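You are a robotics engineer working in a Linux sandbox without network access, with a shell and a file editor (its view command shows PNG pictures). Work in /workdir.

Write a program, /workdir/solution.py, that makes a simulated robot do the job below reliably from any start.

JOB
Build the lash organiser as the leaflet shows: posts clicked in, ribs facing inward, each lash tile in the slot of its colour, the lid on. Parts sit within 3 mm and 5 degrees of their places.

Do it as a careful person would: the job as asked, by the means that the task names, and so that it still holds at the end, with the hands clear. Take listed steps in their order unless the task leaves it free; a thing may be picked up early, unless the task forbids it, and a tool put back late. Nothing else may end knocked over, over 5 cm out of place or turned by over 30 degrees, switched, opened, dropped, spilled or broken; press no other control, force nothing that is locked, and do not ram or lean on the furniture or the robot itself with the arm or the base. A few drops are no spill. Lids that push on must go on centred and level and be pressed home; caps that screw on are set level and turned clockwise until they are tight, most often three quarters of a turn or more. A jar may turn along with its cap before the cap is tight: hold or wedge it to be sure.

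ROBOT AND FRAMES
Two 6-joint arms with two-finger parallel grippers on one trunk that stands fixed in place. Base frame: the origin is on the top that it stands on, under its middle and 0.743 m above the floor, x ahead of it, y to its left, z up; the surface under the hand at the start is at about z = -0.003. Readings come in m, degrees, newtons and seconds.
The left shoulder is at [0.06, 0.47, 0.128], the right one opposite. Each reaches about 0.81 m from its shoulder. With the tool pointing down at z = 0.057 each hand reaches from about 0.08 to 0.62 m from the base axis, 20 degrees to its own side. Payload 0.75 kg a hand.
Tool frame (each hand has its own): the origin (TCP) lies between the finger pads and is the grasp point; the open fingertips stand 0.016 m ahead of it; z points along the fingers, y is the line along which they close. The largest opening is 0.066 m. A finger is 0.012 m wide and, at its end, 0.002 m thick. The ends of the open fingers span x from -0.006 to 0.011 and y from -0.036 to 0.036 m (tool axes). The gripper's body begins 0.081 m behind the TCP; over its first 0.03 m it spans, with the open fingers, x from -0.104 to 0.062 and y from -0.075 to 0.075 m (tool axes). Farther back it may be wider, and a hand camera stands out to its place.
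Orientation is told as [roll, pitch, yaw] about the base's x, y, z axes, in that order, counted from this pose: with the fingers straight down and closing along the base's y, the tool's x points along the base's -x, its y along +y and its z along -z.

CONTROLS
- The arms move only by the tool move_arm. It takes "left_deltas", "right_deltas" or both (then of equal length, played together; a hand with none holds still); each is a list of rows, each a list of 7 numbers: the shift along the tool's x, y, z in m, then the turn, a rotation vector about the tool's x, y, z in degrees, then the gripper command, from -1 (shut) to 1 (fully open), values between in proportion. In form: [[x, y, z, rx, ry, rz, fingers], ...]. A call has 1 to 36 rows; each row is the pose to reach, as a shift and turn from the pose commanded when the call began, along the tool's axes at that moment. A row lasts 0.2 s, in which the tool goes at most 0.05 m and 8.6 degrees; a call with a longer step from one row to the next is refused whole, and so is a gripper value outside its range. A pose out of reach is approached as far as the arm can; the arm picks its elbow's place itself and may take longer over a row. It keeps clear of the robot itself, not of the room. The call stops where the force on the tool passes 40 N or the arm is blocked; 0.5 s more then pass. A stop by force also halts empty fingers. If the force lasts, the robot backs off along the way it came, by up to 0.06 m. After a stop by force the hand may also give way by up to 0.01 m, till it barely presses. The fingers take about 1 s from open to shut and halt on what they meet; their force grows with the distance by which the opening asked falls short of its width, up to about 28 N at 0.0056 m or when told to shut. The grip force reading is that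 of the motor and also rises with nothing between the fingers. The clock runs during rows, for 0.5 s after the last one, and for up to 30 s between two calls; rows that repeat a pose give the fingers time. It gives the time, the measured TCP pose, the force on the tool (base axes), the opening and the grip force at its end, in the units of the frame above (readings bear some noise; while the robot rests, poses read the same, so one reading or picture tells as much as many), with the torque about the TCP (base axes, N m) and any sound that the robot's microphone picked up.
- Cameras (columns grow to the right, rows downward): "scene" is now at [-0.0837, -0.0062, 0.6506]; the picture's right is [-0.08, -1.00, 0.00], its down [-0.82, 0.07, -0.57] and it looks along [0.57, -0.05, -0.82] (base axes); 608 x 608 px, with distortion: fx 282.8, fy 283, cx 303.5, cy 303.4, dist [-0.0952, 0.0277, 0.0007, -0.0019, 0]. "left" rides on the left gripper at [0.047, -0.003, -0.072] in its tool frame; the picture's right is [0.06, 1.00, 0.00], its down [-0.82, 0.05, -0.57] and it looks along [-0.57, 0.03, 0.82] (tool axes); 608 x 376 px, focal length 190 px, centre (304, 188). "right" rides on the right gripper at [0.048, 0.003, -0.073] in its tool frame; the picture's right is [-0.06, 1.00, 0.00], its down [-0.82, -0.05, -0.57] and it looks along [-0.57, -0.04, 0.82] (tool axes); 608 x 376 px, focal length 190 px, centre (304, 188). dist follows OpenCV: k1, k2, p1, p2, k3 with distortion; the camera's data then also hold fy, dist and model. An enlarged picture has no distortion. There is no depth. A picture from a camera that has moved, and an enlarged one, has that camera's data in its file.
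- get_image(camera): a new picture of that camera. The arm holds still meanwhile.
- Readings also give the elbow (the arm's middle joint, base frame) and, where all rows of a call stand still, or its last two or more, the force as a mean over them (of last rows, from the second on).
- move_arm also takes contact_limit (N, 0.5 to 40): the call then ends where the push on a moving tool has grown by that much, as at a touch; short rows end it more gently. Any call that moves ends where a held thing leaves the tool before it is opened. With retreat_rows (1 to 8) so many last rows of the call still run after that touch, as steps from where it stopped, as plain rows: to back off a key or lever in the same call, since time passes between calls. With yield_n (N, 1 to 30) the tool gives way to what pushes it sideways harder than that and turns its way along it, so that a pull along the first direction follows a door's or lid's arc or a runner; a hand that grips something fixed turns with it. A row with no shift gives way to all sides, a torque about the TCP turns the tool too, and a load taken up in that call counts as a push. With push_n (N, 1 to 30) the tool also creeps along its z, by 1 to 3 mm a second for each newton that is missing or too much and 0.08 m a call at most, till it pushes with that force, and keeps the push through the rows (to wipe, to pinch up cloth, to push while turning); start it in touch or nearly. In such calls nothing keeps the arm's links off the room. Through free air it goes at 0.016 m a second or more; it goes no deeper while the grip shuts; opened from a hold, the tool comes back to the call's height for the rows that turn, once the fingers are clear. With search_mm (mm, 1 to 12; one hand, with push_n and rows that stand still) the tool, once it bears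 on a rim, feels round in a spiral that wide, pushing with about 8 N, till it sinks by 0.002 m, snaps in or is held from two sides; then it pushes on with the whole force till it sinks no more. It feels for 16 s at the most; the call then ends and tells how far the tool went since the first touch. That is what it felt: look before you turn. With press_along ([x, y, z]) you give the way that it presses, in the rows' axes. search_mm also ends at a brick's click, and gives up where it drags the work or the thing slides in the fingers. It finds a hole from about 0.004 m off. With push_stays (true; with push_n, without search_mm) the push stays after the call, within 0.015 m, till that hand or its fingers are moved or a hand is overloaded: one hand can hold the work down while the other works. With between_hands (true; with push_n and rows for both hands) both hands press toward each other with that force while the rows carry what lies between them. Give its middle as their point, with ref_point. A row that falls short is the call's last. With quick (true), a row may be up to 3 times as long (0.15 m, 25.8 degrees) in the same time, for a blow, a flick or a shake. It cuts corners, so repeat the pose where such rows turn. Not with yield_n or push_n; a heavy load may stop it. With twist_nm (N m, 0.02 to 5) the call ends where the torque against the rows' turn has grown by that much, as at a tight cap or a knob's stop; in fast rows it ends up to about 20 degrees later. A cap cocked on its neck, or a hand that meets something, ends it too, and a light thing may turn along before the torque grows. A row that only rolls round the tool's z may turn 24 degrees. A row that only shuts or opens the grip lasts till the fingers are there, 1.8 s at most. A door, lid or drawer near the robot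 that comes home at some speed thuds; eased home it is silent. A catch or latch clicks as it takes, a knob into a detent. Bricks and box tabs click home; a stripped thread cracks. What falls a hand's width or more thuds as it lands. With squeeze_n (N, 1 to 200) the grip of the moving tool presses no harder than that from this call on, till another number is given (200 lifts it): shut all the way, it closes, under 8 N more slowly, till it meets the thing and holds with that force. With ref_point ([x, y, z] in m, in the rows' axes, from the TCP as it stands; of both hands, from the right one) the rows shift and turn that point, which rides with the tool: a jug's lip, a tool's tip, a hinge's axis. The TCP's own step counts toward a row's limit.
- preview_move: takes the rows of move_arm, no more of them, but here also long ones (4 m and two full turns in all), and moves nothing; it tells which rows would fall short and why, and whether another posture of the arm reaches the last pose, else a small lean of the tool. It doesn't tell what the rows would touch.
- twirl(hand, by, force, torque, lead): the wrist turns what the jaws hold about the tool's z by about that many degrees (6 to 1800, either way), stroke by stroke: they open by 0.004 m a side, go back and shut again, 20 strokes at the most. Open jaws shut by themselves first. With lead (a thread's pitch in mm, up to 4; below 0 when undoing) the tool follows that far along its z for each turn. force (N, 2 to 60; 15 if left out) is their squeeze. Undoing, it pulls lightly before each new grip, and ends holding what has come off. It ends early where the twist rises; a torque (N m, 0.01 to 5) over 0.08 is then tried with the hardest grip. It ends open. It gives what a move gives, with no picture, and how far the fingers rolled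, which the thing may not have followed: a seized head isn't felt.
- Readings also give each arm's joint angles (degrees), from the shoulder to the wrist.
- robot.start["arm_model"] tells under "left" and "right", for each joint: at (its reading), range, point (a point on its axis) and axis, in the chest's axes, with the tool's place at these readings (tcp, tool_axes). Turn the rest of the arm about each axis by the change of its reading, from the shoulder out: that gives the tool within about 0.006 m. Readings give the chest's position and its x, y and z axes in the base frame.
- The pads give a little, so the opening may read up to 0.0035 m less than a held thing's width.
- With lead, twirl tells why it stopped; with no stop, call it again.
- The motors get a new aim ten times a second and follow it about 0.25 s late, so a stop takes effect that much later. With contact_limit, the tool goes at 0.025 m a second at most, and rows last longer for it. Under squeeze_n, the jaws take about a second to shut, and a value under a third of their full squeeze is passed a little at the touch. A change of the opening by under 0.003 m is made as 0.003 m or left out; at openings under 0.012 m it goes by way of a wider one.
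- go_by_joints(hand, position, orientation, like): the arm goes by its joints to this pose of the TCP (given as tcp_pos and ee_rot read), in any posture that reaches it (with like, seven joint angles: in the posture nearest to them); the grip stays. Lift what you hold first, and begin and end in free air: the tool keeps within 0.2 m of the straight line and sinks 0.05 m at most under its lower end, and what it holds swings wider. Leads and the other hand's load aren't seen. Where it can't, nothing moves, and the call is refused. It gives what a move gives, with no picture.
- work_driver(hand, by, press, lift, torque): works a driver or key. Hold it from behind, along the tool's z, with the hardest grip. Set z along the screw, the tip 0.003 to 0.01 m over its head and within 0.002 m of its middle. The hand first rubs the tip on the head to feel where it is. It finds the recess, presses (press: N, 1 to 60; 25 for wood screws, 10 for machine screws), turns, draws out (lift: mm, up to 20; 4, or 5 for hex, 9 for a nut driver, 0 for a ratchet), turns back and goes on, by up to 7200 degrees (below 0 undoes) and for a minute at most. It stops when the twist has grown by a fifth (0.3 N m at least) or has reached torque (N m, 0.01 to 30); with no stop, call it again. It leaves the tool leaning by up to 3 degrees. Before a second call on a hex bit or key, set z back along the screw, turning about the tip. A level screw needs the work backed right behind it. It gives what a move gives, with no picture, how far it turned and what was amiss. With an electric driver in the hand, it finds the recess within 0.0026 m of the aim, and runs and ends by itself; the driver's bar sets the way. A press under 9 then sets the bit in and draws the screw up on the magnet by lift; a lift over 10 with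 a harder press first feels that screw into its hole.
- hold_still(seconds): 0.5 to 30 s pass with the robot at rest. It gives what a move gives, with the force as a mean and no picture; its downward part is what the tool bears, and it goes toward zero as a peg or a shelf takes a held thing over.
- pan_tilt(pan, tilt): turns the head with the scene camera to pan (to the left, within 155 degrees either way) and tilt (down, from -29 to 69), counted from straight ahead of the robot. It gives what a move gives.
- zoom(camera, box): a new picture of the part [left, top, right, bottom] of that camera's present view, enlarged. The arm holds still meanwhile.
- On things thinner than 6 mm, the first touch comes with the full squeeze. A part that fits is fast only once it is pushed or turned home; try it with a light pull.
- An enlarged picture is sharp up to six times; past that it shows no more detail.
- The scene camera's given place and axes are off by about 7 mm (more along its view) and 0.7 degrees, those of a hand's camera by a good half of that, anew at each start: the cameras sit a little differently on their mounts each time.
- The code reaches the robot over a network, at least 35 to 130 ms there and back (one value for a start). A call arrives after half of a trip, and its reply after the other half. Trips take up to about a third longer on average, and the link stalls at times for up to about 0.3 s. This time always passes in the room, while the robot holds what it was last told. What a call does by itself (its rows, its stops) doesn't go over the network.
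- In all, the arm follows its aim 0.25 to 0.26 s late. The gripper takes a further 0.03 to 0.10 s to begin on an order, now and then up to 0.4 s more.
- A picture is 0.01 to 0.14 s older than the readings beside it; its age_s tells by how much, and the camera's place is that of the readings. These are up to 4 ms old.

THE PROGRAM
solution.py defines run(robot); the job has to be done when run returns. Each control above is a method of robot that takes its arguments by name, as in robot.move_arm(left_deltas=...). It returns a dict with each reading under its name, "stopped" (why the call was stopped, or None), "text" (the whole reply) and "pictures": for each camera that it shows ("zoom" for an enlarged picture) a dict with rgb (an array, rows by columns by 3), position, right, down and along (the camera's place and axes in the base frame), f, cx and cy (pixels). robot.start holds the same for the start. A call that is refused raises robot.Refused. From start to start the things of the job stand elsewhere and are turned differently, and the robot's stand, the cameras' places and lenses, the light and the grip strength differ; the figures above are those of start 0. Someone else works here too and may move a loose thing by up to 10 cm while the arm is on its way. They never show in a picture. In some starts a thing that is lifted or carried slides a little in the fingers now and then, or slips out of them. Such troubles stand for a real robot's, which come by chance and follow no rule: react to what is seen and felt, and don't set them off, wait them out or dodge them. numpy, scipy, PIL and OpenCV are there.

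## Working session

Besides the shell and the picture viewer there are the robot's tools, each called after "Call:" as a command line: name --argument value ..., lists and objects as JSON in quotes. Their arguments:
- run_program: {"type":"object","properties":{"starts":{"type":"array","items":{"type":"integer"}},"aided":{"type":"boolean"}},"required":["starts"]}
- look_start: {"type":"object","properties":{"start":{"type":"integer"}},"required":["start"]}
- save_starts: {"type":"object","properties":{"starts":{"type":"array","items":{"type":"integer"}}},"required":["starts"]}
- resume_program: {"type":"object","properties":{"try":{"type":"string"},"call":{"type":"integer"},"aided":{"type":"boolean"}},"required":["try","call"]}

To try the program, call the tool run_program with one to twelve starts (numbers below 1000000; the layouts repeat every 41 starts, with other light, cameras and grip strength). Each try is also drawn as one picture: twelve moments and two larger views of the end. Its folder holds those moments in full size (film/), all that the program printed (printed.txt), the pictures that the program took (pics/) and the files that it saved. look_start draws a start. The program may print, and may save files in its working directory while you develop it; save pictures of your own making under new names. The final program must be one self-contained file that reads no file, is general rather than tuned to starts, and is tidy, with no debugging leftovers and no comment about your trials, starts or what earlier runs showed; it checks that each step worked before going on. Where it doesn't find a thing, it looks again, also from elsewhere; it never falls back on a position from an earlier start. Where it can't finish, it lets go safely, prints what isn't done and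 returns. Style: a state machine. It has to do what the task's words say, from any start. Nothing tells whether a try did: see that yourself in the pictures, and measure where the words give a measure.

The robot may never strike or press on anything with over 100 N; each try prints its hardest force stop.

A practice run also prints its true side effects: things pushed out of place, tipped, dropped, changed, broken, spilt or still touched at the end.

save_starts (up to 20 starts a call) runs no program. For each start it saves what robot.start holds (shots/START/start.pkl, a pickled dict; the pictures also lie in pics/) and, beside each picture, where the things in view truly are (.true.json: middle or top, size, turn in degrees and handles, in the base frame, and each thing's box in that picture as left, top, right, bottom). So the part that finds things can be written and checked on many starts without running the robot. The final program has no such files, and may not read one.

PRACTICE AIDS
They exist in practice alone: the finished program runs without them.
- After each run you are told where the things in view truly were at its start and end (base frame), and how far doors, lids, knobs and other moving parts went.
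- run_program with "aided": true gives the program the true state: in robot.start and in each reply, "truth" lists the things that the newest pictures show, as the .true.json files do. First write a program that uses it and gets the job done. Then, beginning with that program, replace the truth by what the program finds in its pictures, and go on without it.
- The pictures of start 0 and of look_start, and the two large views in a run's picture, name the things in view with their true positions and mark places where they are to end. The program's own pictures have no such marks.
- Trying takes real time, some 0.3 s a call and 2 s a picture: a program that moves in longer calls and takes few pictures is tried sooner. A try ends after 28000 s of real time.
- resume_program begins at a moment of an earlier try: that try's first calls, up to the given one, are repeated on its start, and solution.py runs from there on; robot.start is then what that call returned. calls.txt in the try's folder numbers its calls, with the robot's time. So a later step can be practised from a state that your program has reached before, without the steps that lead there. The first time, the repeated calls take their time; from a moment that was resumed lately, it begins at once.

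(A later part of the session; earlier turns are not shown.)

```bash
cd /workdir && cat src/00_head.py src/10_shapes.py src/30_arm.py
```

```text
"""Builds the lash organiser: posts, side panels, end panels, lash tiles, lid.

The arms are soft and their readings are off by millimetres and degrees, so every grip and
every fit is steered by sight: solid models of the parts are fitted to the edges in the
pictures, and each fit also teaches a model of the arm's error.
"""
import functools
import itertools
from dataclasses import dataclass, replace

import cv2
import numpy as np
from scipy import ndimage
from scipy.optimize import linear_sum_assignment
from scipy.spatial import ConvexHull
from scipy.spatial.transform import Rotation

MM = 0.001
DEG = np.pi / 180
UP = np.array([0.0, 0.0, 1.0])


class Setback(Exception):
    """A step did not work out and may be tried again."""


# ---------------------------------------------------------------- poses

DOWNWARD = np.diag([-1.0, 1.0, -1.0, 1.0])


def pose(rotation, position):
    T = np.eye(4)
    T[:3, :3], T[:3, 3] = rotation, position
    return T


def shift(x=0.0, y=0.0, z=0.0):
    return pose(np.eye(3), (x, y, z))


def twist(v):
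    """The pose given by a shift and a rotation vector."""
    return pose(cv2.Rodrigues(np.array(v[3:], float))[0], v[:3])


def untwist(T):
    return np.r_[T[:3, 3], Rotation.from_matrix(T[:3, :3]).as_rotvec()]


def turn(x=0.0, y=0.0, z=0.0):
    return twist((0, 0, 0, x, y, z))


def pivoted(point, T):
    """The same motion, but with its turn about that point."""
    return shift(*point) @ T @ shift(*-np.asarray(point))


def inverse(T):
    return pose(T[:3, :3].T, -T[:3, :3].T @ T[:3, 3])


def apply(T, points):
    return np.asarray(points, float) @ T[:3, :3].T + T[:3, 3]


def yaw_of(T):
    return np.arctan2(T[1, 0], T[0, 0])


def wrap(angle, period=2 * np.pi):
    return (angle + period / 2) % period - period / 2


def norm(v):
    return np.linalg.norm(v, axis=-1)


def unit(v):
    return v / np.maximum(norm(v), 1e-12)[..., None]


def adjoint(T):
    """Turns a small twist in the frame T into the same twist in T's parent frame."""
    R = T[:3, :3]
    return np.block([[R, np.cross(T[:3, 3], R.T).T], [np.zeros((3, 3)), R]])


def spread(mm, degrees):
    """Covariance of a small twist, from its deviations along and about the three axes."""
    return np.diag(np.r_[np.ones(3) * mm * MM, np.ones(3) * degrees * DEG] ** 2)


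def about(point, covariance):
    """The covariance of a twist whose turns are about that point rather than the origin."""
    return adjoint(shift(*point)) @ covariance @ adjoint(shift(*point)).T


def eased(count):
    """Shares of a way, up to 1, in steps that are shorter at both ends."""
    steps = np.minimum(np.minimum(np.arange(1, count + 1), np.arange(count, 0, -1) - 0.4), 3)
    return np.cumsum(steps) / steps.sum()


def camera_pose(picture):
    u, _, vt = np.linalg.svd(np.c_[picture["right"], picture["down"], picture["along"]])
    return pose(u @ vt, picture["position"])


# ---------------------------------------------------------------- solid models (mm)

COLOURS = ["white", "yellow", "orange", "red", "pink", "purple", "blue", "teal", "green"]

# What each material looks like against the table's grey:
# hue and its half width (degrees), least and most saturation, least and most brightness.
LOOKS = {
    "nothing": (0, 180, -1, 2, -1, 9), "robot": (0, 180, -1, 2, -1, 9),
    "finger": (0, 180, -1, 0.4, -1, 0.6), "tray": (0, 180, -1, 0.4, -1, 0.62),
    "marble": (0, 180, -1, 0.2, 0.5, 9), "glass": (0, 180, -1, 0.45, -1, 9),
    "gold": (38, 20, 0.42, 2, -1, 9), "panel": (316, 48, 0.06, 0.6, 0.15, 9),
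    "white": (0, 180, -1, 0.2, 0.45, 9), "yellow": (52, 12, 0.4, 2, 0.15, 9),
    "orange": (24, 11, 0.4, 2, 0.15, 9), "red": (356, 14, 0.5, 2, 0.12, 9),
    "pink": (330, 20, 0.15, 0.6, 0.2, 9), "purple": (268, 22, 0.3, 2, 0.12, 9),
    "blue": (221, 17, 0.35, 2, 0.12, 9), "teal": (187, 18, 0.35, 2, 0.12, 9),
    "green": (122, 30, 0.3, 2, 0.12, 9),
}
MATERIALS = list(LOOKS)
NOTHING, ROBOT, FINGER, GLASS, GOLD, WHITE = map(
    MATERIALS.index, ("nothing", "robot", "finger", "glass", "gold", "white"))


def box(material, x, y, z):
    return material, list(itertools.product(x, y, z))


def tapered(material, *levels):
    """A convex solid through rectangles (x range, y range, z)."""
    return material, [p for x, y, z in levels for p in itertools.product(x, y, [z])]


def span(half, middle=0.0):
    return middle - half, middle + half


def moved(solids, x=0.0, y=0.0, z=0.0, yaw=0.0):
    return [(material, apply(shift(x, y, z) @ turn(z=yaw), corners)) for material, corners in solids]


def fourfold(solid):
    return [moved([solid], yaw=k * np.pi / 2)[0] for k in range(4)]


class Shape:
    """A union of convex solids, with points strung along their edges."""

    FACES, STEP = 14, 0.7 * MM

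    def __init__(self, solids, roughness=0.35):
        self.roughness = roughness * MM
        self.material = np.array([MATERIALS.index(material) for material, _ in solids])
        self.corners = [np.array(corners, float) * MM for _, corners in solids]
        self.bounds = np.array([list(itertools.product(*zip(c.min(0), c.max(0)))) for c in self.corners])
        self.planes = np.tile([0.0, 0.0, 0.0, -1.0], (len(solids), self.FACES, 1))
        edges, made_of = [], []
        for planes, corners, (material, _) in zip(self.planes, self.corners, solids):
            faces = np.unique(np.round(ConvexHull(corners).equations, 7), axis=0)[:self.FACES]
            planes[:len(faces)] = faces
            on = np.abs(corners @ faces[:, :3].T + faces[:, 3]) < 1e-6
            edges += [corners[[i, j]] for i, j in itertools.combinations(range(len(corners)), 2)
                      if (on[i] & on[j]).sum() >= 2]
            made_of += [material] * (len(edges) - len(made_of))
        edges = np.array(edges)
        self.outline = np.vstack([np.linspace(a, b, 2 + int(norm(b - a) / (5 * MM))) for a, b in edges])
        self.centre, self.half = (edges.max((0, 1)) + edges.min((0, 1))) / 2, np.ptp(edges, axis=(0, 1)) / 2
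        starts, ways = edges[:, 0], edges[:, 1] - edges[:, 0]
        pieces = np.maximum((norm(ways) / self.STEP).astype(int), 1) * ~np.isin(made_of, ("marble", "robot"))
        edge = np.repeat(np.arange(len(pieces)), pieces)
        self.steps = ways[edge] / pieces[edge, None]
        self.points = starts[edge] + self.steps * (np.concatenate([np.arange(n) for n in pieces]) + 0.5)[:, None]
        self.glassy = np.array(made_of)[edge] == "glass"

    def distance(self, points):
        """Rough least distance of the points from the shape, up to 2 cm; negative if one is inside."""
        points = points[np.all(np.abs(points - self.centre) < self.half + 0.02, axis=1)]
        faces = self.planes.reshape(-1, 4)
        heights = (points @ faces[:, :3].T + faces[:, 3]).reshape(len(points), *self.planes.shape[:2])
        return heights.max(2).min(initial=0.02)


def separation(ones, others):
    """Rough distance, up to 2 cm, between two sets of solids (pose and shape)."""
    least = 0.02
    for (A, one), (B, other) in itertools.product(ones, others):
        T = inverse(A) @ B
        if np.all(np.abs(apply(T, other.centre) - one.centre) < one.half + np.abs(T[:3, :3]) @ other.half + 0.02):
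            least = min(least, one.distance(apply(T, other.outline)), other.distance(apply(inverse(T), one.outline)))
    return least


def socket(material):
    return fourfold(tapered(material, ((4.5, 8.5), span(8.5), 0), ((4.5, 8.5), span(8.5), 7.5),
                            ((5.45, 8.5), span(8.5), 10)))


def panel(half_length):
    return [box("panel", span(half_length), span(2), (11, 42)), box("panel", span(half_length - 5.5), span(2), (0, 12))]


def rib(start, end):
    return tapered("panel", ((start, end), (0, 6.5), 0.01), ((start, end), (0, 6.5), 39.5),
                   ((start + 1.45, end - 1.45), (0, 6.5), 42))


def finger(side):
    """The origin is on the pad, level with the tool's."""
    return [tapered("finger", ((-1.7, 8.2), (-0.08 * side, 1.85 * side), 16),
                    ((-26.2, 21.9), (6.84 * side, 31.8 * side), -52)),
            box("robot", (4, 26), (6.5 * side, 27 * side), (-59, -39)),
            box("robot", (-29, 19), (7.5 * side, 31 * side), (-81, -52))]


CORNERS = [(102, 50), (-102, 50), (-102, -50), (102, -50)]
TRAY = [box("tray", span(139), span(126), (-6, 0))] + [
    box("tray", x, y, (-6, 5)) for side in (-1, 1)
    for x, y in ((span(2, 137 * side), span(126)), (span(139), span(2, 124 * side)))]

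FOOT = Shape([box("marble", span(122), (-83, 67), (-16, 0))]
             + [solid for corner in CORNERS for solid in moved(socket("gold"), *corner)]
             + [box(colour, span(8.3, 20 * k - 80), (-65.8, -61.2), (-1, 0.1))
                for k, colour in enumerate(COLOURS) if colour != "white"])
POST = Shape(fourfold(tapered("gold", ((2.57, 9), (2.57, 9), 0), ((2.57, 9), (2.57, 9), 55.1),
                              ((3.9, 8.3), (3.9, 8.3), 58)))
             + [tapered("gold", (span(2.75), span(2.75), -9), (span(4), span(4), -7.3), (span(4), span(4), 58))])
SIDE = Shape(panel(97.4) + [rib(max(x + 3.1, -91), min(x + 16.9, 91)) for x in range(-100, 100, 20)])
END = Shape(panel(45.4))
TILES = {colour + " tile": Shape([box(colour, span(47), span(2.55), (0, 64))]) for colour in COLOURS}
LID = Shape([box("gold", span(19.5), span(6.5), (20.5, 35.5)), box("robot", span(5), span(5), (12, 20.5)),
             box("glass", span(115), span(63), (0, 12))], roughness=0.45)
TILE_TRAY = Shape(TRAY + [box("tray", span(8.5, -81), span(8.5, y), (0, 10)) for y in (-84, -28, 28, 84)]
                  + [box("tray", span(2, x), span(118), (0, 8)) for x in (-3, 99)]
                  + [box("tray", span(5, x), span(118), (0, 12)) for x in (18, 78)], roughness=2)
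PANEL_TRAY = Shape(TRAY + [box("tray", span(9, x + 2.5), span(71), (0, 10)) for x in (-23, -67)]
                   + [box("tray", span(6, -107), span(30, y), (0, 10)) for y in (-58, 58)], roughness=2)
GRIPPER = Shape([box("robot", (-30, 30), span(75), (-125, -81)), box("robot", (25, 64), span(24), (-112, -70)),
                 box("robot", (-104, -25), span(26), (-140, -88)), box("robot", span(36), span(38), (-230, -120))])
FOREARM = Shape([box("robot", span(52), span(52), (-40, 345))])
SURROUNDINGS = Shape([box("robot", (-200, 35), span(35), (-20, 700)), box("robot", span(55), span(55), (-20, 15)),
                      box("robot", (590, 900), span(700), (-20, 300))]
                     + [box("robot", x, span(half, y), (-20, top)) for y in (-470, 470)
                        for x, half, top in (((-140, 165), 105, 12), ((-120, 135), 75, 170))])
FINGERS = {side: Shape(finger(side)) for side in (-1, 1)}


def hand_at(T, *openings):
    """The solids of a gripper with its tool at this pose and its fingers at these openings."""
    return [(T, GRIPPER)] + [(T @ shift(y=side * opening / 2), FINGERS[side])
                             for opening in openings for side in (-1, 1)]


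# ---------------------------------------------------------------- frames and what is known of them

class Frame:
    """A pose that hangs on a parent; with a shape it is a body."""

    def __init__(self, T, parent=None, shape=None, name=""):
        self.T, self.parent, self.shape, self.name = T, parent, shape, name

    @property
    def world(self):
        return self.T if self.parent is None else self.parent.world @ self.T

    def lose(self):
        """Takes it off its parent: its pose is then only where it was last seen."""
        self.T, self.parent = self.world, None

    def hangs_on(self, *frames):
        return self in frames or self.parent is not None and self.parent.hangs_on(*frames)


class Belief:
    """The joint covariance of the frames' errors, each a small twist in its own axes."""

    def __init__(self, doubts=()):
        self.slots, self.covariance = {}, np.zeros((0, 0))
        for frame, doubt in doubts:
            self.doubt(frame, doubt)

    def doubt(self, frame, covariance, keep=1.0):
        """Adds to the frame's covariance, keeping that share of its error so far."""
        if frame not in self.slots:
            self.slots[frame] = slice(len(self.covariance), len(self.covariance) + 6)
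            self.covariance = np.pad(self.covariance, (0, 6))
        slot = self.slots[frame]
        self.covariance[slot] *= keep
        self.covariance[:, slot] *= keep
        self.covariance[slot, slot] += covariance
        return frame

    def place(self, frame, T, parent, covariance):
        """Gives the frame a new pose and forgets the old one."""
        frame.T, frame.parent = T, parent
        self.doubt(frame, covariance, keep=0.0)

    def motion(self, frame):
        """The frame's twist in the base's axes for each error."""
        motion = np.zeros((6, len(self.covariance)))
        while frame is not None:
            if frame in self.slots:
                motion[:, self.slots[frame]] = adjoint(frame.world)
            frame = frame.parent
        return motion

    def rehang(self, frame, parent):
        """Hangs the frame on another parent where it is."""
        change = np.eye(len(self.covariance))
        change[self.slots[frame]] = adjoint(inverse(frame.world)) @ (self.motion(frame) - self.motion(parent))
        self.covariance = change @ self.covariance @ change.T
        frame.T, frame.parent = inverse(parent.world) @ frame.world, parent


# ---------------------------------------------------------------- the arms

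class Arm:
    """One arm: its kinematics with their learned errors, and moves that allow for its friction."""

    UPPER, BEND, FORE, HAND = 0.30585, 11.23 * DEG, 0.3, 0.1997
    REACH, WIDEST = 0.587, 66 * MM
    LIMITS = np.array([[-170, -70, 6, -110, 15, -170], [170, 66, 160, 110, 122, 170]]) * DEG
    FRICTION = np.array([0.28, 0.27, 0.27, 0.1, 0.1, 0.3]) * DEG
    STIFFNESS = np.array([400, 400, 400, 100, 100, 30])
    SHOULDER = np.eye(6)[1]

    def __init__(self, robot, name, belief):
        self.robot, self.name, self.belief = robot, name, belief
        self.side = 1 if name == "left" else -1
        self.shoulder = np.array([0.06, 0.47 * self.side, 0.128])
        frame = self.base = belief.doubt(Frame(shift(*self.shoulder)), spread([5, 5, 1.5], [0.3, 0.3, 0.7]))
        self.links, self.errors = [], []
        for axis, degrees in zip((2, 1, 1, 2, 1, 2), (0.1, 0.2, 0.35, 2.2, 1.6, 1.8)):
            self.links.append(Frame(np.eye(4), frame))
            frame = belief.doubt(Frame(np.eye(4), self.links[-1]), spread(0.25, 0.06 + degrees * np.eye(3)[axis]))
            self.errors.append(frame)
        self.tool = belief.doubt(Frame(np.eye(4), frame, GRIPPER), spread(0.3, 0.1))
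        self.fingers = {side: Frame(np.eye(4), self.tool, FINGERS[side]) for side in (-1, 1)}
        self.bodies = [Frame(np.eye(4), self.errors[2], FOREARM), self.tool, *self.fingers.values()]
        self.q, self.asked, self.adrift = np.zeros(6), self.WIDEST, True
        self.held, self.twin, self.clicked = None, None, False
        self.read(robot.start)
        self.aim = self.reading
        self.mount = inverse(self.reading) @ camera_pose(robot.start["pictures"][name])
        self.camera = belief.doubt(Frame(self.mount, self.tool), spread([3, 3, 5], 0.4))

    def link_poses(self, q):
        elbow = shift(self.UPPER * np.sin(self.BEND), 0, self.UPPER * np.cos(self.BEND))
        return [turn(z=q[0]), turn(y=q[1]), elbow @ turn(y=q[2]), shift(z=self.FORE) @ turn(z=q[3]),
                turn(y=q[4]), shift(z=self.HAND) @ turn(z=q[5])]

    def nominal(self, q):
        """The tool's pose as the motors would read it."""
        return functools.reduce(np.matmul, self.link_poses(q), shift(*self.shoulder))

    def actual(self, q):
        """The tool's pose with the errors learned so far."""
        links = [link @ error.T for link, error in zip(self.link_poses(q), self.errors)]
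        return functools.reduce(np.matmul, links, self.base.T) @ self.tool.T

    def jacobian(self, q, point):
        frames = list(itertools.accumulate(self.link_poses(q), np.matmul, initial=shift(*self.shoulder)))[1:]
        axes = np.array([T[:3, axis] for T, axis in zip(frames, (2, 1, 1, 2, 1, 2))])
        return np.c_[np.cross(axes, point - np.array(frames)[:, :3, 3]), axes].T

    def wrist(self, T):
        return T[..., :3, 3] - self.HAND * T[..., :3, 2] - self.shoulder

    def angles(self, T):
        """The joint angles at which the motors read this pose."""
        x, y, z = wrist = self.wrist(T)
        elbow = np.arccos(np.clip((wrist @ wrist - self.UPPER ** 2 - self.FORE ** 2)
                                  / (2 * self.UPPER * self.FORE), -1, 1))
        lean = np.arctan2(np.hypot(x, y), z) - np.arctan2(np.sin(elbow), self.UPPER / self.FORE + np.cos(elbow))
        M = turn(y=-lean - elbow) @ turn(z=-np.arctan2(y, x)) @ T
        return np.array([np.arctan2(y, x), lean - self.BEND, elbow + self.BEND, np.arctan2(M[1, 2], M[0, 2]),
                         np.arccos(np.clip(M[2, 2], -1, 1)), np.arctan2(M[2, 1], -M[2, 0])])

    def strain(self, T):
        """How awkward the pose is for the arm: 0 is easy, infinite is out of reach."""
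        q, stretch = self.angles(T), norm(self.wrist(T))
        margin = min((q - self.LIMITS[0]).min(), (self.LIMITS[1] - q).min())
        if stretch > self.REACH - 10 * MM or margin < 6 * DEG or norm(self.wrist(T)[:2]) < 0.13:
            return np.inf
        off_base = norm((apply(T, (0, 0, -0.1)) - self.shoulder)[:2])
        excess = (stretch - 0.53) / 0.04, 1 - margin / (25 * DEG), (0.2 - off_base) / 0.02
        return np.sum(np.maximum(excess, 0) ** 2) + 0.3 * q[3] ** 2

    def solve(self, T):
        """The joint angles that truly bring the tool to this pose."""
        q = self.angles(T)
        for _ in range(4):
            q = self.angles(self.nominal(q) @ inverse(self.actual(q)) @ T)
        if norm(self.wrist(self.nominal(q))) > self.REACH + 8 * MM or np.any((q < self.LIMITS[0] - 0.05)
                                                                             | (q > self.LIMITS[1] + 0.05)):
            raise Setback(f"out of the {self.name} arm's reach")
        return q

    def sag(self, q):
        """How far gravity pulls the joints past their aim."""
        levers = -self.jacobian(q, self.nominal(q)[:3, 3])[2]
        wrist = levers[1] - norm(self.wrist(self.nominal(q))[:2])
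        return DEG * np.array([0, 0.43 + 3.17 * levers[1] - 2.74 * levers[2] + 0.58 * wrist,
                               0.19 + 1.18 * levers[2] - 0.94 * wrist, 1.9 * levers[3], 1.9 * levers[4], 0])

    def note(self, reading):
        """Takes in a reading of the tool's pose."""
        q = self.angles(reading)
        keep = np.exp(-norm(q - self.q) / 0.5)
        self.tool.T = twist(keep * untwist(self.tool.T))
        self.belief.doubt(self.tool, (1 - keep ** 2) * spread(0.3, 0.1), keep)
        self.q, self.reading = q, reading
        for link, T in zip(self.links, self.link_poses(q)):
            link.T = T

    def read(self, reply):
        turned = Rotation.from_euler("xyz", reply[self.name + "_ee_rot"], degrees=True).as_matrix()
        self.note(pose(turned, reply[self.name + "_tcp_pos"]) @ DOWNWARD)
        self.opening, self.force = reply[self.name + "_opening"], np.array(reply[self.name + "_force"])
        self.clicked |= any(sound in reply["text"].partition("heard")[2] for sound in ("snap", "click"))
        for side, finger in self.fingers.items():
            finger.T = shift(y=side * self.opening / 2)

    def anchor(self):
        """Makes the commanded pose known, by asking for one outright."""
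        angles = np.round(Rotation.from_matrix((self.reading @ DOWNWARD)[:3, :3]).as_euler("xyz", degrees=True), 1)
        position = np.round(self.reading[:3, 3] + 10 * MM * UP, 3)
        self.read(self.robot.go_by_joints(hand=self.name, position=position.tolist(), orientation=angles.tolist()))
        self.aim = pose(Rotation.from_euler("xyz", angles, degrees=True).as_matrix(), position) @ DOWNWARD
        self.adrift = False

    def play(self, aims):
        """Commands these joint angles, a row each; False if the arm was stopped."""
        poses, last = [], self.aim
        for T in map(self.nominal, aims):
            step = untwist(inverse(last) @ T)
            count = int(max(norm(step[:3]) / 0.048, norm(step[3:]) / (8.3 * DEG))) + 1
            poses += [last @ twist(step * k / count) for k in range(1, count + 1)]
            last = T
        for first in range(0, len(poses), 36):
            chunk = poses[first:first + 36]
            rows = [[*(untwist(inverse(self.aim) @ T) / [1, 1, 1, DEG, DEG, DEG]).tolist(),
                     float(2 * self.asked / self.WIDEST - 1)] for T in chunk]
            reply = self.robot.move_arm(**{self.name + "_deltas": rows})
            self.read(reply)
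            self.aim = chunk[-1]
            if reply["stopped"] or "out of reach" in reply["text"]:
                self.aim, self.adrift, self.twin.adrift = self.reading, True, True
            if reply["stopped"]:
                return False
        return True

    def lead(self, path):
        """Aims that take the joints along the path: ahead by their friction, which grows with load."""
        aims, last, heading = [], self.q, np.zeros(6)
        for q in path:
            moves, sag = np.abs(q - last) > 0.06 * DEG, self.sag(q)
            heading, last = np.where(moves, np.sign(q - last), heading), np.where(moves, q, last)
            aims.append(q - sag + heading * (self.FRICTION + 0.32 * np.abs(sag)))
        return np.array(aims)

    def give(self, q, point, force):
        """How far the joints give when the point (tool axes) exerts that force."""
        return force @ self.jacobian(q, apply(self.nominal(q), point))[:3] / self.STIFFNESS

    def follow(self, path):
        return self.play(self.lead(path))

    def relax(self):
        self.follow([self.q] * 2)

    def pull(self, poses, newtons):
        """Takes the tool through the poses against a drag of that force."""
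        path = [self.solve(T) for T in poses]
        ways = unit(np.diff([apply(T, PADS) for T in (self.tool.world, *poses)], axis=0) * [1, 1, 0])
        self.play(self.lead(path) + [self.give(q, PADS, newtons * way) for q, way in zip(path, ways)])
        self.relax()

    def line(self, T, step=6 * MM):
        """Moves the tool straight to the pose."""
        start = self.tool.world
        way = untwist(inverse(start) @ T)
        count = int((norm(way[:3]) + 0.15 * norm(way[3:])) / step) + 2
        return self.follow([self.solve(start @ twist(way * share)) for share in eased(count)])

    def rise(self, height, way=UP):
        """Lifts the tool in a straight line, as far as the arm reaches."""
        wrist = self.wrist(self.reading)
        room = np.sqrt(max((self.REACH + 4 * MM) ** 2 - norm(np.cross(wrist, way)) ** 2, 0)) - wrist @ way
        return self.line(shift(*way * max(min(height, room), 0)) @ self.tool.world, 8 * MM)

    def raised(self, q):
        """The posture that has the hand well above everything, turned as in q."""
        T = self.nominal(q)
        x, y, z = wrist = self.wrist(T)
        scale = np.clip(np.hypot(x, y), 0.22, 0.44) / np.hypot(x, y)
        lifted = self.angles(shift(*(np.array([x * scale, y * scale, max(z, 0.29)]) - wrist)) @ T)
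        lifted[5] = q[5] + wrap(lifted[5] - q[5])
        return np.clip(lifted, self.LIMITS[0] + 6 * DEG, self.LIMITS[1] - 6 * DEG)

    def travel(self, T):
        """Goes over everything to the pose, from free air to free air."""
        goal = self.solve(T)
        if self.adrift:
            self.sweep([self.raised(self.q)])
            self.anchor()
        if np.abs(goal - self.q).max() > 2 * DEG:
            self.sweep([self.raised(self.q), self.raised(goal), goal])

    def sweep(self, corners):
        corners = np.array([self.q, *corners])
        rows = np.r_[0, np.cumsum(norm(np.diff(corners, axis=0) / DEG / [4, 3, 4, 7, 7, 7]))]
        places = eased(int(rows[-1]) + 3) * rows[-1]
        if not self.follow(np.transpose([np.interp(places, rows, joint) for joint in corners.T])):
            raise Setback(f"the {self.name} arm was stopped on its way")

    def grip(self, opening):
        """Sets the fingers and waits till they rest."""
        self.asked = min(opening, self.WIDEST)
        for _ in range(3):
            before = self.opening
            self.follow([self.q] * 5)
            if min(abs(self.opening - self.asked), abs(self.opening - before)) < 1 * MM:
                break

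    def steer(self, T, point):
        """How wrist and shoulder alone bring the point (tool axes) to where the pose has it.

        Gives the wrist's change, the depth of the shoulder's dip and the tilt that is left.
        """
        tool = self.tool.world
        miss = np.r_[apply(T, point) - apply(tool, point), untwist(T @ inverse(tool))[3:]]
        J = self.jacobian(self.q, apply(self.reading, point))
        change = np.zeros(6)
        change[[1, 3, 4, 5]] = np.linalg.solve(J[[0, 1, 2, 5]][:, [1, 3, 4, 5]], miss[[0, 1, 2, 5]])
        return change * (1 - self.SHOULDER), -change[1] * J[2, 1], norm((miss - J @ change)[3:5])

    def poise(self, T, point, height, tolerance, radius=0.03):
        """Comes to rest so that dipping the shoulder by about that height brings the tool to the pose.

        Every move lands a little off and the big joints stick, so the last millimetres are made by
        the wrist alone, judged within that radius of the point (tool axes) that has to fit.
        """
        hover = self.solve(T)
        hover[1] += height / self.jacobian(hover, apply(T, point))[2, 1]
        owed = np.zeros(6)
        for attempt in range(30):
            if self.adrift:
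                break
            wrist, depth, tilt = self.steer(T, point)
            allowance = 1 + attempt / 10
            miss = self.jacobian(self.q, apply(self.reading, point)) @ wrist * [1, 1, 0, 0, 0, radius]
            if not -2.4 * MM < depth - height < 3 * MM or tilt > 0.8 * DEG * allowance:
                self.line(self.actual(hover))
                owed *= 0
            elif norm(miss) > tolerance * allowance:
                self.play(self.lead([self.q + 0.7 * wrist]) + owed + 0.05 * DEG * (-1) ** attempt * self.SHOULDER)
                owed = np.clip(owed + 0.15 * wrist, -0.3 * DEG, 0.3 * DEG)
            else:
                return depth
        self.adrift = True
        raise Setback(f"the {self.name} hand does not settle")

    def dip(self, depth, point, wrist=None, leeway=1.3 * MM):
        """Lowers the point (tool axes) by the shoulder alone, after that change of the wrist."""
        rate = -self.SHOULDER / self.jacobian(self.q, apply(self.reading, point))[2, 1]
        path = [] if wrist is None else [self.q + wrist * share for share in (0.6, 1, 1)]
        start, extra = path[-1] if path else self.q, 0.0
        self.follow(path + [start + rate * depth * share for share in eased(int(abs(depth) / (2.5 * MM)) + 2)])
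        for _ in range(2):
            short = depth - (self.q - start)[1] / rate[1]
            if short > leeway:
                extra = min(extra + 0.6 * short, 4 * MM)
                self.follow([self.q + rate * (short + extra * share) for share in (0, 0.6, 1)])

    def press(self, point, most):
        """Pushes straight down at the point (tool axes), harder and harder, till a click or that force."""
        rest, give = self.q - self.sag(self.q), self.give(self.q, point, -UP)
        push, more = 0.0, min(most, 16)
        while more > 1.5 and push < 1.7 * most:
            if not self.play([rest + give * (push + more * share) for share in eased(4)]) or self.clicked:
                break
            push, more = push + more, min(most - self.force[2], 6)
        self.relax()
        return self.clicked
```

```bash
cd /workdir && cat src/20_vision.py src/40_parts.py
```

```text
# ---------------------------------------------------------------- seeing

def likeness(colour, material):
    """How well colours (relative to the table's) match the materials, from 0 to 1."""
    hsv = cv2.cvtColor(np.float32(colour).reshape(1, -1, 3), cv2.COLOR_RGB2HSV).reshape(np.shape(colour))
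    hue, width, s_low, s_high, v_low, v_high = np.moveaxis(np.float32(list(LOOKS.values()))[material], -1, 0)
    h, s, v = np.moveaxis(hsv, -1, 0)
    s = s - 0.025 / (v + 0.03)
    misses = [(np.abs(wrap(h - hue, 360)) - width) / 10, (s_low - s) / (0.3 * np.abs(s_low) + 0.02),
              (s - s_high) / 0.12, (v_low - v) / 0.12, (v - v_high) / 0.15]
    return np.clip(1 - np.max(misses, axis=0), 0, 1)


class View:
    """An undistorted picture and the frame of the camera that took it."""

    def __init__(self, picture, camera, grey):
        self.colour = picture["rgb"].astype(np.float32) / np.float32(grey)
        self.f, self.centre = picture["f"], np.array([picture["cx"], picture["cy"]]) - 0.5
        self.size = np.array(self.colour.shape[1::-1])
        self.camera, self.masks, self.blinding = camera, {}, 255 / np.float32(grey)

    def pixels(self, local):
        return self.f * local[..., :2] / np.maximum(local[..., 2:], 1e-4) + self.centre

    def project(self, points):
        return self.pixels(apply(inverse(self.camera.world), points))

    def rays(self, pixels):
        return np.c_[(np.reshape(pixels, (-1, 2)) - self.centre) / self.f, np.ones(np.size(pixels) // 2)]

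    def on_level(self, pixels, z):
        """Where the pixels' rays meet the level z."""
        T = self.camera.world
        rays = self.rays(pixels) @ T[:3, :3].T
        return T[:3, 3] + rays * ((z - T[2, 3]) / np.minimum(rays[:, 2], -1e-3))[:, None]

    def inside(self, pixels, margin=0):
        return np.all((pixels >= margin) & (pixels <= self.size - 1 - margin), axis=-1)

    def sample(self, pixels, image=None):
        """Values of the picture at a grid of pixels."""
        return cv2.remap(self.colour if image is None else image, np.float32(pixels), None,
                         cv2.INTER_LINEAR, borderMode=cv2.BORDER_REPLICATE)

    def likeness(self, colour, material):
        """Like the plain likeness, but glare may be gold too."""
        glare = np.clip(((colour / self.blinding)[..., :2].min(-1) - 0.9) / 0.07, 0, 0.8)
        return np.maximum(likeness(colour, material), glare * (material == GOLD))

    def mask(self, material):
        if material not in self.masks:
            self.masks[material] = likeness(cv2.GaussianBlur(self.colour, (0, 0), 0.7), MATERIALS.index(material))
        return self.masks[material]

    def silhouette(self, bodies):
        """A picture that is 1 where the bodies' coloured solids are."""
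        image = np.zeros(self.colour.shape[:2], np.float32)
        for body in bodies:
            for material, corners in zip(body.shape.material, body.shape.corners):
                if material >= GOLD:
                    outline = np.int32(np.clip(self.project(apply(body.world, corners)), -9999, 9999))
                    cv2.fillConvexPoly(image, cv2.convexHull(outline), 1.0)
        return cv2.dilate(image, np.ones((3, 3)))

    def cast(self, pixels, bodies, sees_glass):
        """For each pixel the depth, body, material and face normal that the models predict."""
        rays = self.rays(pixels)
        depth, normal = np.full(len(rays), 9.0), np.zeros((len(rays), 3))
        owner, material = np.full(len(rays), -1), np.zeros(len(rays), int)
        to_camera = inverse(self.camera.world)
        for number, body in enumerate(bodies):
            T, shape = to_camera @ body.world, body.shape
            bounds = apply(T, shape.bounds)
            outline = self.pixels(bounds)
            low, high = outline.min(1), outline.max(1)
            solids = np.flatnonzero((bounds[..., 2].max(1) > 0) & np.all((high > 0) & (low < self.size), axis=1))
            u, v = pixels[:, :1], pixels[:, 1:]
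            ray, solid = np.nonzero((u >= low[solids, 0]) & (u <= high[solids, 0])
                                    & (v >= low[solids, 1]) & (v <= high[solids, 1])
                                    & (sees_glass[:, None] | (shape.material[solids] != GLASS)))
            if not len(ray):
                continue
            solid = solids[solid]
            normals = shape.planes[..., :3] @ T[:3, :3].T
            heights = normals @ T[:3, 3] - shape.planes[..., 3]
            slope = np.einsum("nkj,nj->nk", normals[solid], rays[ray]) + 1e-12
            reach = heights[solid] / slope
            entries = np.where(slope < 0, reach, -np.inf)
            face, entry = entries.argmax(1), entries.max(1)
            hits = np.flatnonzero((entry > 0.005) & (entry < np.where(slope > 0, reach, np.inf).min(1))
                                  & (entry < depth[ray]))
            hits = hits[np.argsort(-entry[hits])]
            depth[ray[hits]], owner[ray[hits]] = entry[hits], number
            material[ray[hits]] = shape.material[solid[hits]]
            normal[ray[hits]] = normals[solid[hits], face[hits]]
        return depth, owner, material, normal


class Edges:
    """Points on the visible model edges in one view, and the picture's edges beside them."""

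    def __init__(self, view, bodies, tracked, spacing):
        self.view, self.bodies = view, bodies
        to_camera = inverse(view.camera.world)
        found = []
        for number, body in enumerate(bodies):
            if body not in tracked:
                continue
            T = to_camera @ body.world
            local = apply(T, body.shape.points)
            index = np.flatnonzero((local[:, 2] > 0.02) & view.inside(view.pixels(local), 5))
            local = local[index]
            along = view.pixels(local + body.shape.steps[index] @ T[:3, :3].T) - view.pixels(local)
            kept = np.flatnonzero(np.diff(np.cumsum(np.r_[0, norm(along)]) // spacing))
            found.append(np.c_[local[kept], unit(along[kept]), np.full(len(kept), number), index[kept],
                               body.shape.glassy[index[kept]]])
        found = np.vstack(found)
        pixels, across = view.pixels(found[:, :3]), found[:, 4:2:-1] * [1, -1]
        offsets = np.array([-2.5, -0.1, 0.1, 2.5])
        probes = (pixels + offsets[:, None, None] * across).reshape(-1, 2)
        depth, owner, material, normal = (a.reshape(4, len(found), *a.shape[1:])
                                          for a in view.cast(probes, bodies, np.tile(found[:, 7] > 0, 4)))
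        gap = (depth[1:3] - found[:, 2]) / (found[:, 2] / view.f + 0.05 * MM)
        own = (np.abs(gap) < 1.5) & (owner[1:3] == found[:, 5])
        alike = np.sum(normal[:-1] * normal[1:], axis=2)
        outline = material[1] != material[2]
        crease = ((alike[1] < 0.5) | (np.abs(depth[1] - depth[2]) > 8 * MM)) & (alike[0] > 0.98) & (alike[2] > 0.98)
        crease &= material[1] != GLASS
        hidden = (material == ROBOT).any(0) | ((material[1:3] == FINGER) & ~own).any(0)
        kept = (own.any(0) & (gap.min(0) > -1.5) & (outline | crease) & ~hidden
                & (material[0] == material[1]) & (material[2] == material[3]))
        flip = ~own[0] | (own[1] & (material[2] > material[1]))
        self.local, self.pixels = found[kept, :3], pixels[kept]
        self.across = np.where(flip[:, None], -across, across)[kept]
        self.owner, self.index = found[kept, 5].astype(int), found[kept, 6].astype(int)
        self.inner = np.where(flip, material[2], material[1])[kept]
        self.outer = np.where(flip, material[1], material[2])[kept]

    def slopes(self, belief):
        """How far each point moves across its edge (pixels) for each error."""
        camera = self.view.camera
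        push = np.c_[self.across, -np.sum(self.across * self.local[:, :2], 1) / self.local[:, 2]]
        push = (push * self.view.f / self.local[:, 2:]) @ camera.world[:3, :3].T
        push = np.c_[push, np.cross(apply(camera.world, self.local), push)]
        slopes = -push @ belief.motion(camera)
        for number in set(self.owner):
            slopes[self.owner == number] += push[self.owner == number] @ belief.motion(self.bodies[number])
        return slopes

    def noise(self):
        """Deviation of each point (pixels), from the picture's grain and the model's roughness."""
        roughness = np.array([body.shape.roughness for body in self.bodies])[self.owner]
        return np.hypot(1.2, roughness * self.view.f / self.local[:, 2])

    def search(self, reach):
        """For each point and each offset across its edge: the nearest picture edge and its worth."""
        if not len(self.pixels):
            return np.zeros((2, 0, 2 * reach + 1))
        offsets = np.arange(-reach - 4, reach + 5)
        grid = self.pixels[:, None] + offsets[:, None] * self.across[:, None]
        along = self.across[:, None, ::-1] * [1, -1]
        profile = np.mean([self.view.sample(grid + k * along) for k in (-3, -1.5, 0, 1.5, 3)], axis=0)
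        profile = ndimage.gaussian_filter1d(profile, 0.7, axis=1)
        change = (profile[:, 4:-2] - profile[:, 2:-4])
        light = change.mean(2)
        strength = np.sqrt(light ** 2 + 2 * np.sum((change - light[..., None]) ** 2, axis=2))
        before, here, after = strength[:, :-2], strength[:, 1:-1], strength[:, 2:]
        inner, outer = (profile[:, 1:-7] + profile[:, 2:-6]) / 2, (profile[:, 6:-2] + profile[:, 7:-1]) / 2
        is_inner, stays_inner = (self.view.likeness(side, self.inner[:, None]) for side in (inner, outer))
        is_outer = likeness(outer, self.outer[:, None]) * (self.outer != NOTHING)[:, None]
        fits = np.where((self.inner == self.outer)[:, None], 0.5 * stays_inner,
                        np.maximum(1 - stays_inner, 0.5 * is_outer))
        fits = np.maximum(fits, np.select([self.inner == GLASS, self.inner == WHITE], [1, 0.4])[:, None])
        contrast = here / (0.025 + 0.04 * profile[:, 4:-4].mean(2))
        worth = contrast ** 2 / (1 + contrast ** 2) * (0.1 + 0.9 * is_inner) * (0.1 + 0.9 * fits)
        peak = (here > before) & (here >= after) & self.view.inside(grid[:, 4:-4], 2)
        peak &= (worth > 0.12) & (here > 0.35 * ndimage.maximum_filter1d(here, 9, axis=1))
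        place = offsets[4:-4] + 0.5 * (after - before) / np.maximum(2 * here - before - after, 1e-6)
        column = np.arange(2 * reach + 1)
        left = np.maximum.accumulate(np.where(peak, column, -999), axis=1)
        right = np.minimum.accumulate(np.where(peak, column, 999)[:, ::-1], axis=1)[:, ::-1]
        nearest = np.clip(np.where(column - left <= right - column, left, right), 0, 2 * reach)
        return np.array([np.take_along_axis(a * peak, nearest, axis=1) for a in (place, worth)])


class Fit:
    """Moves the frames, within their covariance, till the models' edges meet the pictures'."""

    def __init__(self, views, bodies, tracked, belief, starts=60):
        self.belief, self.priors = belief, {frame: frame.T for frame in belief.slots}
        values, vectors = np.linalg.eigh(belief.covariance)
        self.root = (vectors * np.sqrt(np.abs(values)))[:, values > 1e-13]
        state = np.zeros(self.root.shape[1])
        for stage in range(4):
            self.edges = [Edges(view, bodies, tracked, 5 if stage else 9) for view in views]
            J = np.vstack([edges.slopes(belief) for edges in self.edges]) @ self.root
            self.noise = np.concatenate([edges.noise() for edges in self.edges])
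            doubt = np.percentile(norm(J), 90) if len(J) and not stage else 0.0
            reach = int(min(8 + 3 * doubt, 110))
            self.places, self.worths = np.concatenate([edges.search(reach) for edges in self.edges], axis=1)
            ways, guesses = np.eye(len(state)), np.zeros((1, len(state)))
            if doubt > 1.2:
                ways = np.linalg.eigh(J.T @ J)[1][:, -12:]
                guesses = np.random.default_rng(0).normal(size=(starts, ways.shape[1]))
                guesses *= np.linspace(0, 1.5, starts)[:, None] ** 0.5
            widths = np.geomspace(3 / stage, 0.9, 6) if stage else np.geomspace(max(0.7 * doubt, 3), 1.3, 14)
            step = ways @ self.settle(J @ ways, state @ ways, guesses, widths)
            state = state + step
            errors = self.root @ state
            for frame, slot in belief.slots.items():
                frame.T = self.priors[frame] @ twist(errors[slot])
            if stage and np.abs(J @ step).max(initial=0) < 1.5:
                break
        self.surprise = norm(state)

    def settle(self, J, state, guesses, widths):
        """Runs robust least squares from every guess and returns the step that ends best."""
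        reach, rows = self.places.shape[1] // 2, np.arange(len(J))
        for width in widths:
            offset = guesses @ J.T
            column = np.clip(np.rint(offset).astype(int) + reach, 0, 2 * reach)
            miss, worth = self.places[rows, column] - offset, self.worths[rows, column]
            agreement = worth * np.exp(-0.5 * (miss / np.maximum(width, 0.6 * self.noise)) ** 2)
            weight = agreement / np.maximum(self.noise, 1.5 * width) ** 2
            hessian = (weight[:, None] * J.T) @ J + np.eye(len(state))
            guesses = guesses + np.linalg.solve(hessian, ((weight * miss) @ J - state - guesses)[..., None])[..., 0]
        scores = agreement.sum(1) - np.sum((state + guesses) ** 2, axis=1)
        best = scores.argmax()
        self.score, self.hessian = scores[best], hessian[best]
        self.borne_out = (agreement[best] > 0.05) & (np.abs(miss[best]) < 1.1 * self.noise)
        return guesses[best]

    def support(self, *bodies):
        """The share of the bodies' visible edges that the pictures bear out."""
        weight = np.concatenate([np.array([not bodies or body in bodies for body in edges.bodies])[edges.owner]
                                 * np.where(edges.inner == edges.outer, 0.2, 1) for edges in self.edges])
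        return weight @ self.borne_out / (weight.sum() + 4)

    def accept(self):
        self.belief.covariance = self.root @ np.linalg.solve(self.hessian, self.root.T)

    def undo(self):
        for frame, prior in self.priors.items():
            frame.T = prior


def likely_places(view, marks, region, level, known=(), count=4):
    """The level poses in the region at which the marks (material, weight, x, y, z in mm) match best."""
    cell = 3 * MM
    rim = int(max(np.hypot(x, y) for _, _, x, y, _ in marks) * MM / cell) + 2
    xs, ys = (np.arange(low - rim * cell, high + rim * cell, cell) for low, high in region)
    unexplained = 1 - view.silhouette(known)
    masks = {material: cv2.GaussianBlur(view.mask(material) * unexplained, (0, 0), 1.5)
             for material in {mark[0] for mark in marks}}
    plans = {}
    for material, z in {(mark[0], mark[4]) for mark in marks}:
        pixels = view.project(np.stack(np.broadcast_arrays(xs[:, None], ys, level + z * MM), axis=2))
        plans[material, z] = view.sample(pixels, masks[material]) * view.inside(pixels)
    yaws = np.arange(0, 360, 4) * DEG
    scores = np.zeros((len(yaws), len(xs) - 2 * rim, len(ys) - 2 * rim), np.float32)
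    for score, yaw in zip(scores, yaws):
        cells = rim + np.rint(apply(turn(z=yaw), [mark[2:] for mark in marks]) * MM / cell).astype(int)
        for (material, weight, _, _, z), (i, j, _) in zip(marks, cells):
            score += weight * plans[material, z][i:i + score.shape[0], j:j + score.shape[1]]
    scores /= sum(max(mark[1], 0) for mark in marks)
    places = []
    while len(places) < count and scores.max() > 0.3:
        k, i, j = np.unravel_index(scores.argmax(), scores.shape)
        places.append(shift(xs[i + rim], ys[j + rim], level) @ turn(z=yaws[k]))
        scores[np.abs(wrap(yaws - yaws[k], np.pi)) < 0.7, max(i - 5, 0):i + 6, max(j - 5, 0):j + 6] = 0
    return places


class Clues:
    """What a view says about a thing of that material: 1 where it shows, -1 where not, 0 where it can't tell."""

    CELL = 3

    def __init__(self, view, material, bodies):
        self.view, self.to_camera = view, inverse(view.camera.world)
        grid = np.stack(np.meshgrid(*(np.arange(0, size, self.CELL) for size in view.size)), axis=2)
        depth, owner = (a.reshape(grid.shape[:2]) for a in
                        view.cast(grid.reshape(-1, 2), bodies, np.zeros(grid.size // 2, bool))[:2])
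        shows = view.sample(grid, cv2.GaussianBlur(view.mask(material), (0, 0), 1))
        table = (owner < 0) & (shows > 0.5)
        if material == "white" and table.any():
            red, _, blue = np.moveaxis(view.sample(grid, cv2.GaussianBlur(view.colour, (0, 0), 2)) + 0.01, 2, 0)
            shows *= np.clip((blue / red / np.percentile((blue / red)[table], 35) - 1.025) / 0.04, 0, 1)
        alike = np.isin(owner, [number for number in np.unique(owner[owner >= 0]) if shows[owner == number].mean() > 0.5])
        self.map = np.float32(np.dstack([np.minimum(2 * shows - 1, ~ndimage.binary_dilation(alike, iterations=2)), depth]))

    def at(self, points):
        local = apply(self.to_camera, points)
        pixels = self.view.pixels(local)
        says, depth = np.moveaxis(self.view.sample(pixels / self.CELL, self.map), -1, 0)
        return says * self.view.inside(pixels) * (local[..., 2] < depth + 4 * MM)


def likely_poses(clues, half, places, tumbles, count=4):
    """The poses near the places at which a block of that half size best accounts for the clues."""
    rng = np.random.default_rng(0)
    inner = half * np.array(list(itertools.product(*(np.arange(1 - n, n, 2) / n for n in np.ceil(np.sqrt(half / MM))))))

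    def scores(turns, middles):
        axes = turns.as_matrix()
        points = middles[:, None] + inner @ axes.transpose(0, 2, 1)
        sights = [np.einsum("nij,ni->nj", axes, unit(middles - clue.view.camera.world[:3, 3])) for clue in clues]
        return sum(np.abs(sight) @ (half.prod() / half) * clue.at(points).mean(1) for sight, clue in zip(sights, clues))

    votes = np.maximum(sum(clue.at(places) for clue in clues).ravel(), 0) ** 4 + 1e-9
    middles = rng.choice(places.reshape(-1, 3), 3000, p=votes / votes.sum())
    turns = Rotation.from_quat(rng.normal(size=(len(middles), 4)) * [tumbles, tumbles, 1, 1])
    best = scores(turns, middles)
    for size, number in zip(np.geomspace(1, 0.08, 60), np.geomspace(500, 60, 60)):
        kept = np.argsort(-best)[:int(number)]
        steps = size * rng.normal(size=(2, len(kept), 3))
        turned, shifted = Rotation.from_rotvec(0.2 * steps[0] * [tumbles, tumbles, 1]) * turns[kept], middles[kept] + 7 * MM * steps[1]
        trial = scores(turned, shifted)
        better = (trial > best[kept])[:, None]
        turns = Rotation.from_quat(np.where(better, turned.as_quat(), turns[kept].as_quat()))
        middles, best = np.where(better, shifted, middles[kept]), np.maximum(trial, best[kept])
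    poses = []
    for k in np.argsort(-best)[:np.sum(best > 0)]:
        T = pose(turns[k].as_matrix(), middles[k])
        T = T @ turn(x=np.pi * (T[2, 2] < 0))
        if all(norm((T - other)[:3, 3]) > 6 * MM or np.abs(np.diag(inverse(T) @ other)).min() < 0.98 for other in poses):
            poses.append(T)
    return poses[:count]


# ---------------------------------------------------------------- the parts and their seats

PADS = np.array([3, 0, 12]) * MM


@dataclass(eq=False)
class Grip:
    T: np.ndarray  # the tool's pose in the part's frame
    width: float
    cost: float


def grips(width, points, tilts, turns=2, roll=0, shallow=0):
    """Grips with the pads at the points (mm), leaning by the tilts (degrees, each with its cost)."""
    return [Grip(shift(*np.array(point) * MM) @ turn(x=roll * DEG) @ turn(z=2 * np.pi * k / turns) @ DOWNWARD
                 @ turn(y=tilt * DEG) @ shift(*-PADS - shallow * MM * UP), width * MM, 0.3 * number + cost + shallow / 8)
            for number, point in enumerate(points) for tilt, cost in tilts.items() for k in range(turns)]


def around(*middles):
    return {middle + lean: abs(lean) / 40 for middle in middles for lean in (0, -22, 22, -45, 45)}


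def plate_spares(thickness, half_length, height):
    """Grips for a plate that lies flat, or stands on an end or on its head."""
    x = min(half_length - 14, 50)
    return (grips(height, [(x, -3, height / 2), (-x, -3, height / 2)], around(0), roll=90)
            + grips(height, [(x, 3, height / 2), (-x, 3, height / 2)], around(0), roll=-90)
            + grips(thickness, [(side * x, max(thickness / 2 - 2.5, 0), z) for side in (-1, 1) for z in (11, height - 11)],
                    around(0, 90, 180, 270)))


@dataclass(eq=False)
class Kind:
    hand: str          # the hand on its side of the table
    turns: int         # ways in which it fits its seat
    grips: list        # grips with which it can be put in
    spares: list       # grips from which it has to change hands
    corner: tuple      # the point of it that enters first
    entry: float       # height over the seat at which that point enters
    lift: float        # lift that takes it clear of its neighbours
    presses: tuple     # forces with which it is pushed home, one after the other
    middle: tuple      # middle of its coloured bulk
    half: tuple        # half the size of that bulk
    flips: tuple       # axes of the half turns about that middle after which it looks much the same


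def mm(*values):
    return np.array(values) * MM


POST_TILTS = {-52: 0, -60: 0.5, -44: 0.4, -37: 0.6, -28: 0.3, -18: 0.6, 30: 1.6, 45: 2}
PLATE_TILTS = {-20: 0, -10: 0.2, -30: 0.3, 0: 0.5, -38: 1, 12: 1.2, 25: 1.5}
KINDS = {
    "post": Kind("left", 4, grips(18, [(0, 0, z) for z in (42, 33, 49, 25)], POST_TILTS, 4),
                 [grip for shallow in (0, 8) for grip in
                  grips(18, [(0, 0, z) for z in (14, 24, 46)], around(-90, 90), 4, shallow=shallow)],
                 corner=mm(0, 0, -9), entry=9 * MM, lift=50 * MM, presses=(32, 37),
                 middle=mm(0, 0, 29), half=mm(9, 9, 30), flips=(0,)),
    "side panel": Kind("right", 1, grips(8.5, [(x, 2.25, 24) for x in (10, -10)], PLATE_TILTS), plate_spares(8.5, 97, 42),
                       corner=mm(97.4, 0, 11), entry=57 * MM, lift=60 * MM, presses=(9, 18),
                       middle=mm(0, 2.25, 21), half=mm(97, 4, 21), flips=(0, 1, 2)),
    "end panel": Kind("right", 2, grips(4, [(x, 0, 27) for x in (0, 8, -8, 16, -16)], PLATE_TILTS), plate_spares(4, 45, 42),
                      corner=mm(45.4, 0, 11), entry=57 * MM, lift=60 * MM, presses=(9, 18),
                      middle=mm(0, 0, 21), half=mm(45, 2, 21), flips=(0,)),
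    "tile": Kind("left", 2, grips(5, [(x, 0, 50) for x in (0, 8, -8)], PLATE_TILTS)
                 + grips(5, [(0, 0, 50)], PLATE_TILTS, shallow=11), plate_spares(5, 47, 64),
                 corner=mm(47, 0, 0), entry=42 * MM, lift=78 * MM, presses=(9, 18),
                 middle=mm(0, 0, 54), half=mm(47, 2.5, 10), flips=(0,)),
    "lid": Kind("right", 2, grips(14, [(0, 0, 26)], PLATE_TILTS), [],
                corner=mm(112, 0, 0), entry=9 * MM, lift=60 * MM, presses=(14, 26),
                middle=mm(0, 0, 28), half=mm(19.5, 6.5, 7.5), flips=()),
}
KINDS["white tile"] = replace(KINDS["tile"], middle=mm(0, 0, 32), half=mm(47, 2.5, 32), flips=())


def kind_of(name):
    return KINDS.get(name, KINDS["tile"])


class Part(Frame):
    def __init__(self, name, shape):
        super().__init__(np.eye(4), None, shape, name)
        self.kind = kind_of(name)
        self.material = MATERIALS[shape.material[0]]
        self.strayed, self.taken_from, self.tried = name == "post", [], []

    def lookalikes(self, T):
        """That pose, and those that could be mistaken for it."""
        return [T] + [T @ pivoted(self.kind.middle, turn(*np.pi * np.eye(3)[axis])) for axis in self.kind.flips]


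class Seat:
    """A place on the foot for a part of that name."""

    def __init__(self, name, x, y, z, yaw=0):
        self.name, self.T, self.part = name, shift(x * MM, y * MM, z * MM) @ turn(z=yaw * DEG), None

    def ways(self, part):
        """The poses on the foot in which the part fits."""
        return [self.T @ turn(z=2 * np.pi * k / part.kind.turns) for k in range(part.kind.turns)]

    def miss(self, part, foot):
        """The part's shift and turn from this seat."""
        misses = [untwist(inverse(foot.world @ way) @ part.world) for way in self.ways(part)]
        return min(misses, key=lambda miss: norm(miss[3:]))

    def has(self, part, foot, gap=2.5 * MM):
        """Whether the part is in this seat, at most that far from its floor."""
        return np.all(np.abs(self.miss(part, foot)) < [3 * MM, 3 * MM, gap, 4 * DEG, 3 * DEG, 3 * DEG])


def leaflet():
    """All seats, in the order in which the leaflet fills them."""
    return ([Seat("post", x, y, 10) for x, y in CORNERS]
            + [Seat("side panel", 0, 50, 0, 180), Seat("side panel", 0, -50, 0)]
            + [Seat("end panel", x, 0, 0, 90) for x in (-102, 102)]
            + [Seat(colour + " tile", 20 * k - 80, 0, 0, 90) for k, colour in enumerate(COLOURS)]
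            + [Seat("lid", 0, 0, 59)])


def marks(material, weight, xs, ys, z):
    return [(material, weight / len(xs) / len(ys), x, y, z) for x in xs for y in ys]


TRAY_MARKS = (marks("tray", 1, (-128, -60, 0, 128), (-115, 115), 6) + marks("tray", 0.5, (-128, -40), (-60, 0, 60), 6)
              + marks("tray", -0.5, (-100, 0, 100), (-138, 138), 6) + marks("tray", -0.5, (-150, 150), (-90, 0, 90), 6))
FOOT_MARKS = ([mark for x, y in CORNERS for mark in marks("gold", 1, span(6, x), span(6, y), 24)
               + marks("gold", -1, span(20, x), span(20, y), 16)]
              + [(colour, 0.3, 20 * k - 80, -63.5, 16) for k, colour in enumerate(COLOURS)]
              + marks("marble", 0.5, (-70, 0, 70), (-40, 40), 16))
LYING_POST = shift(-24.5 * MM, 0, 9 * MM) @ turn(y=np.pi / 2)

# The ways in which a post rests: marks to find it by, and the poses that these may stand for.
POST_RESTS = [(marks("gold", 1, (-26, -13, 0, 13, 26), (-6, 6), 12) + marks("gold", -0.4, (-20, 0, 20), (-19, 19), 12)
               + marks("gold", -0.2, (-43, 43), (0,), 12), [LYING_POST, turn(z=np.pi) @ LYING_POST]),
              ([mark for z in (18, 34, 50, 66) for mark in marks("gold", 1, (-6, 6), (-6, 6), z)],
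               [shift(z=11 * MM) @ turn(z=yaw) for yaw in (0, 0.52, 1.05)])]
```

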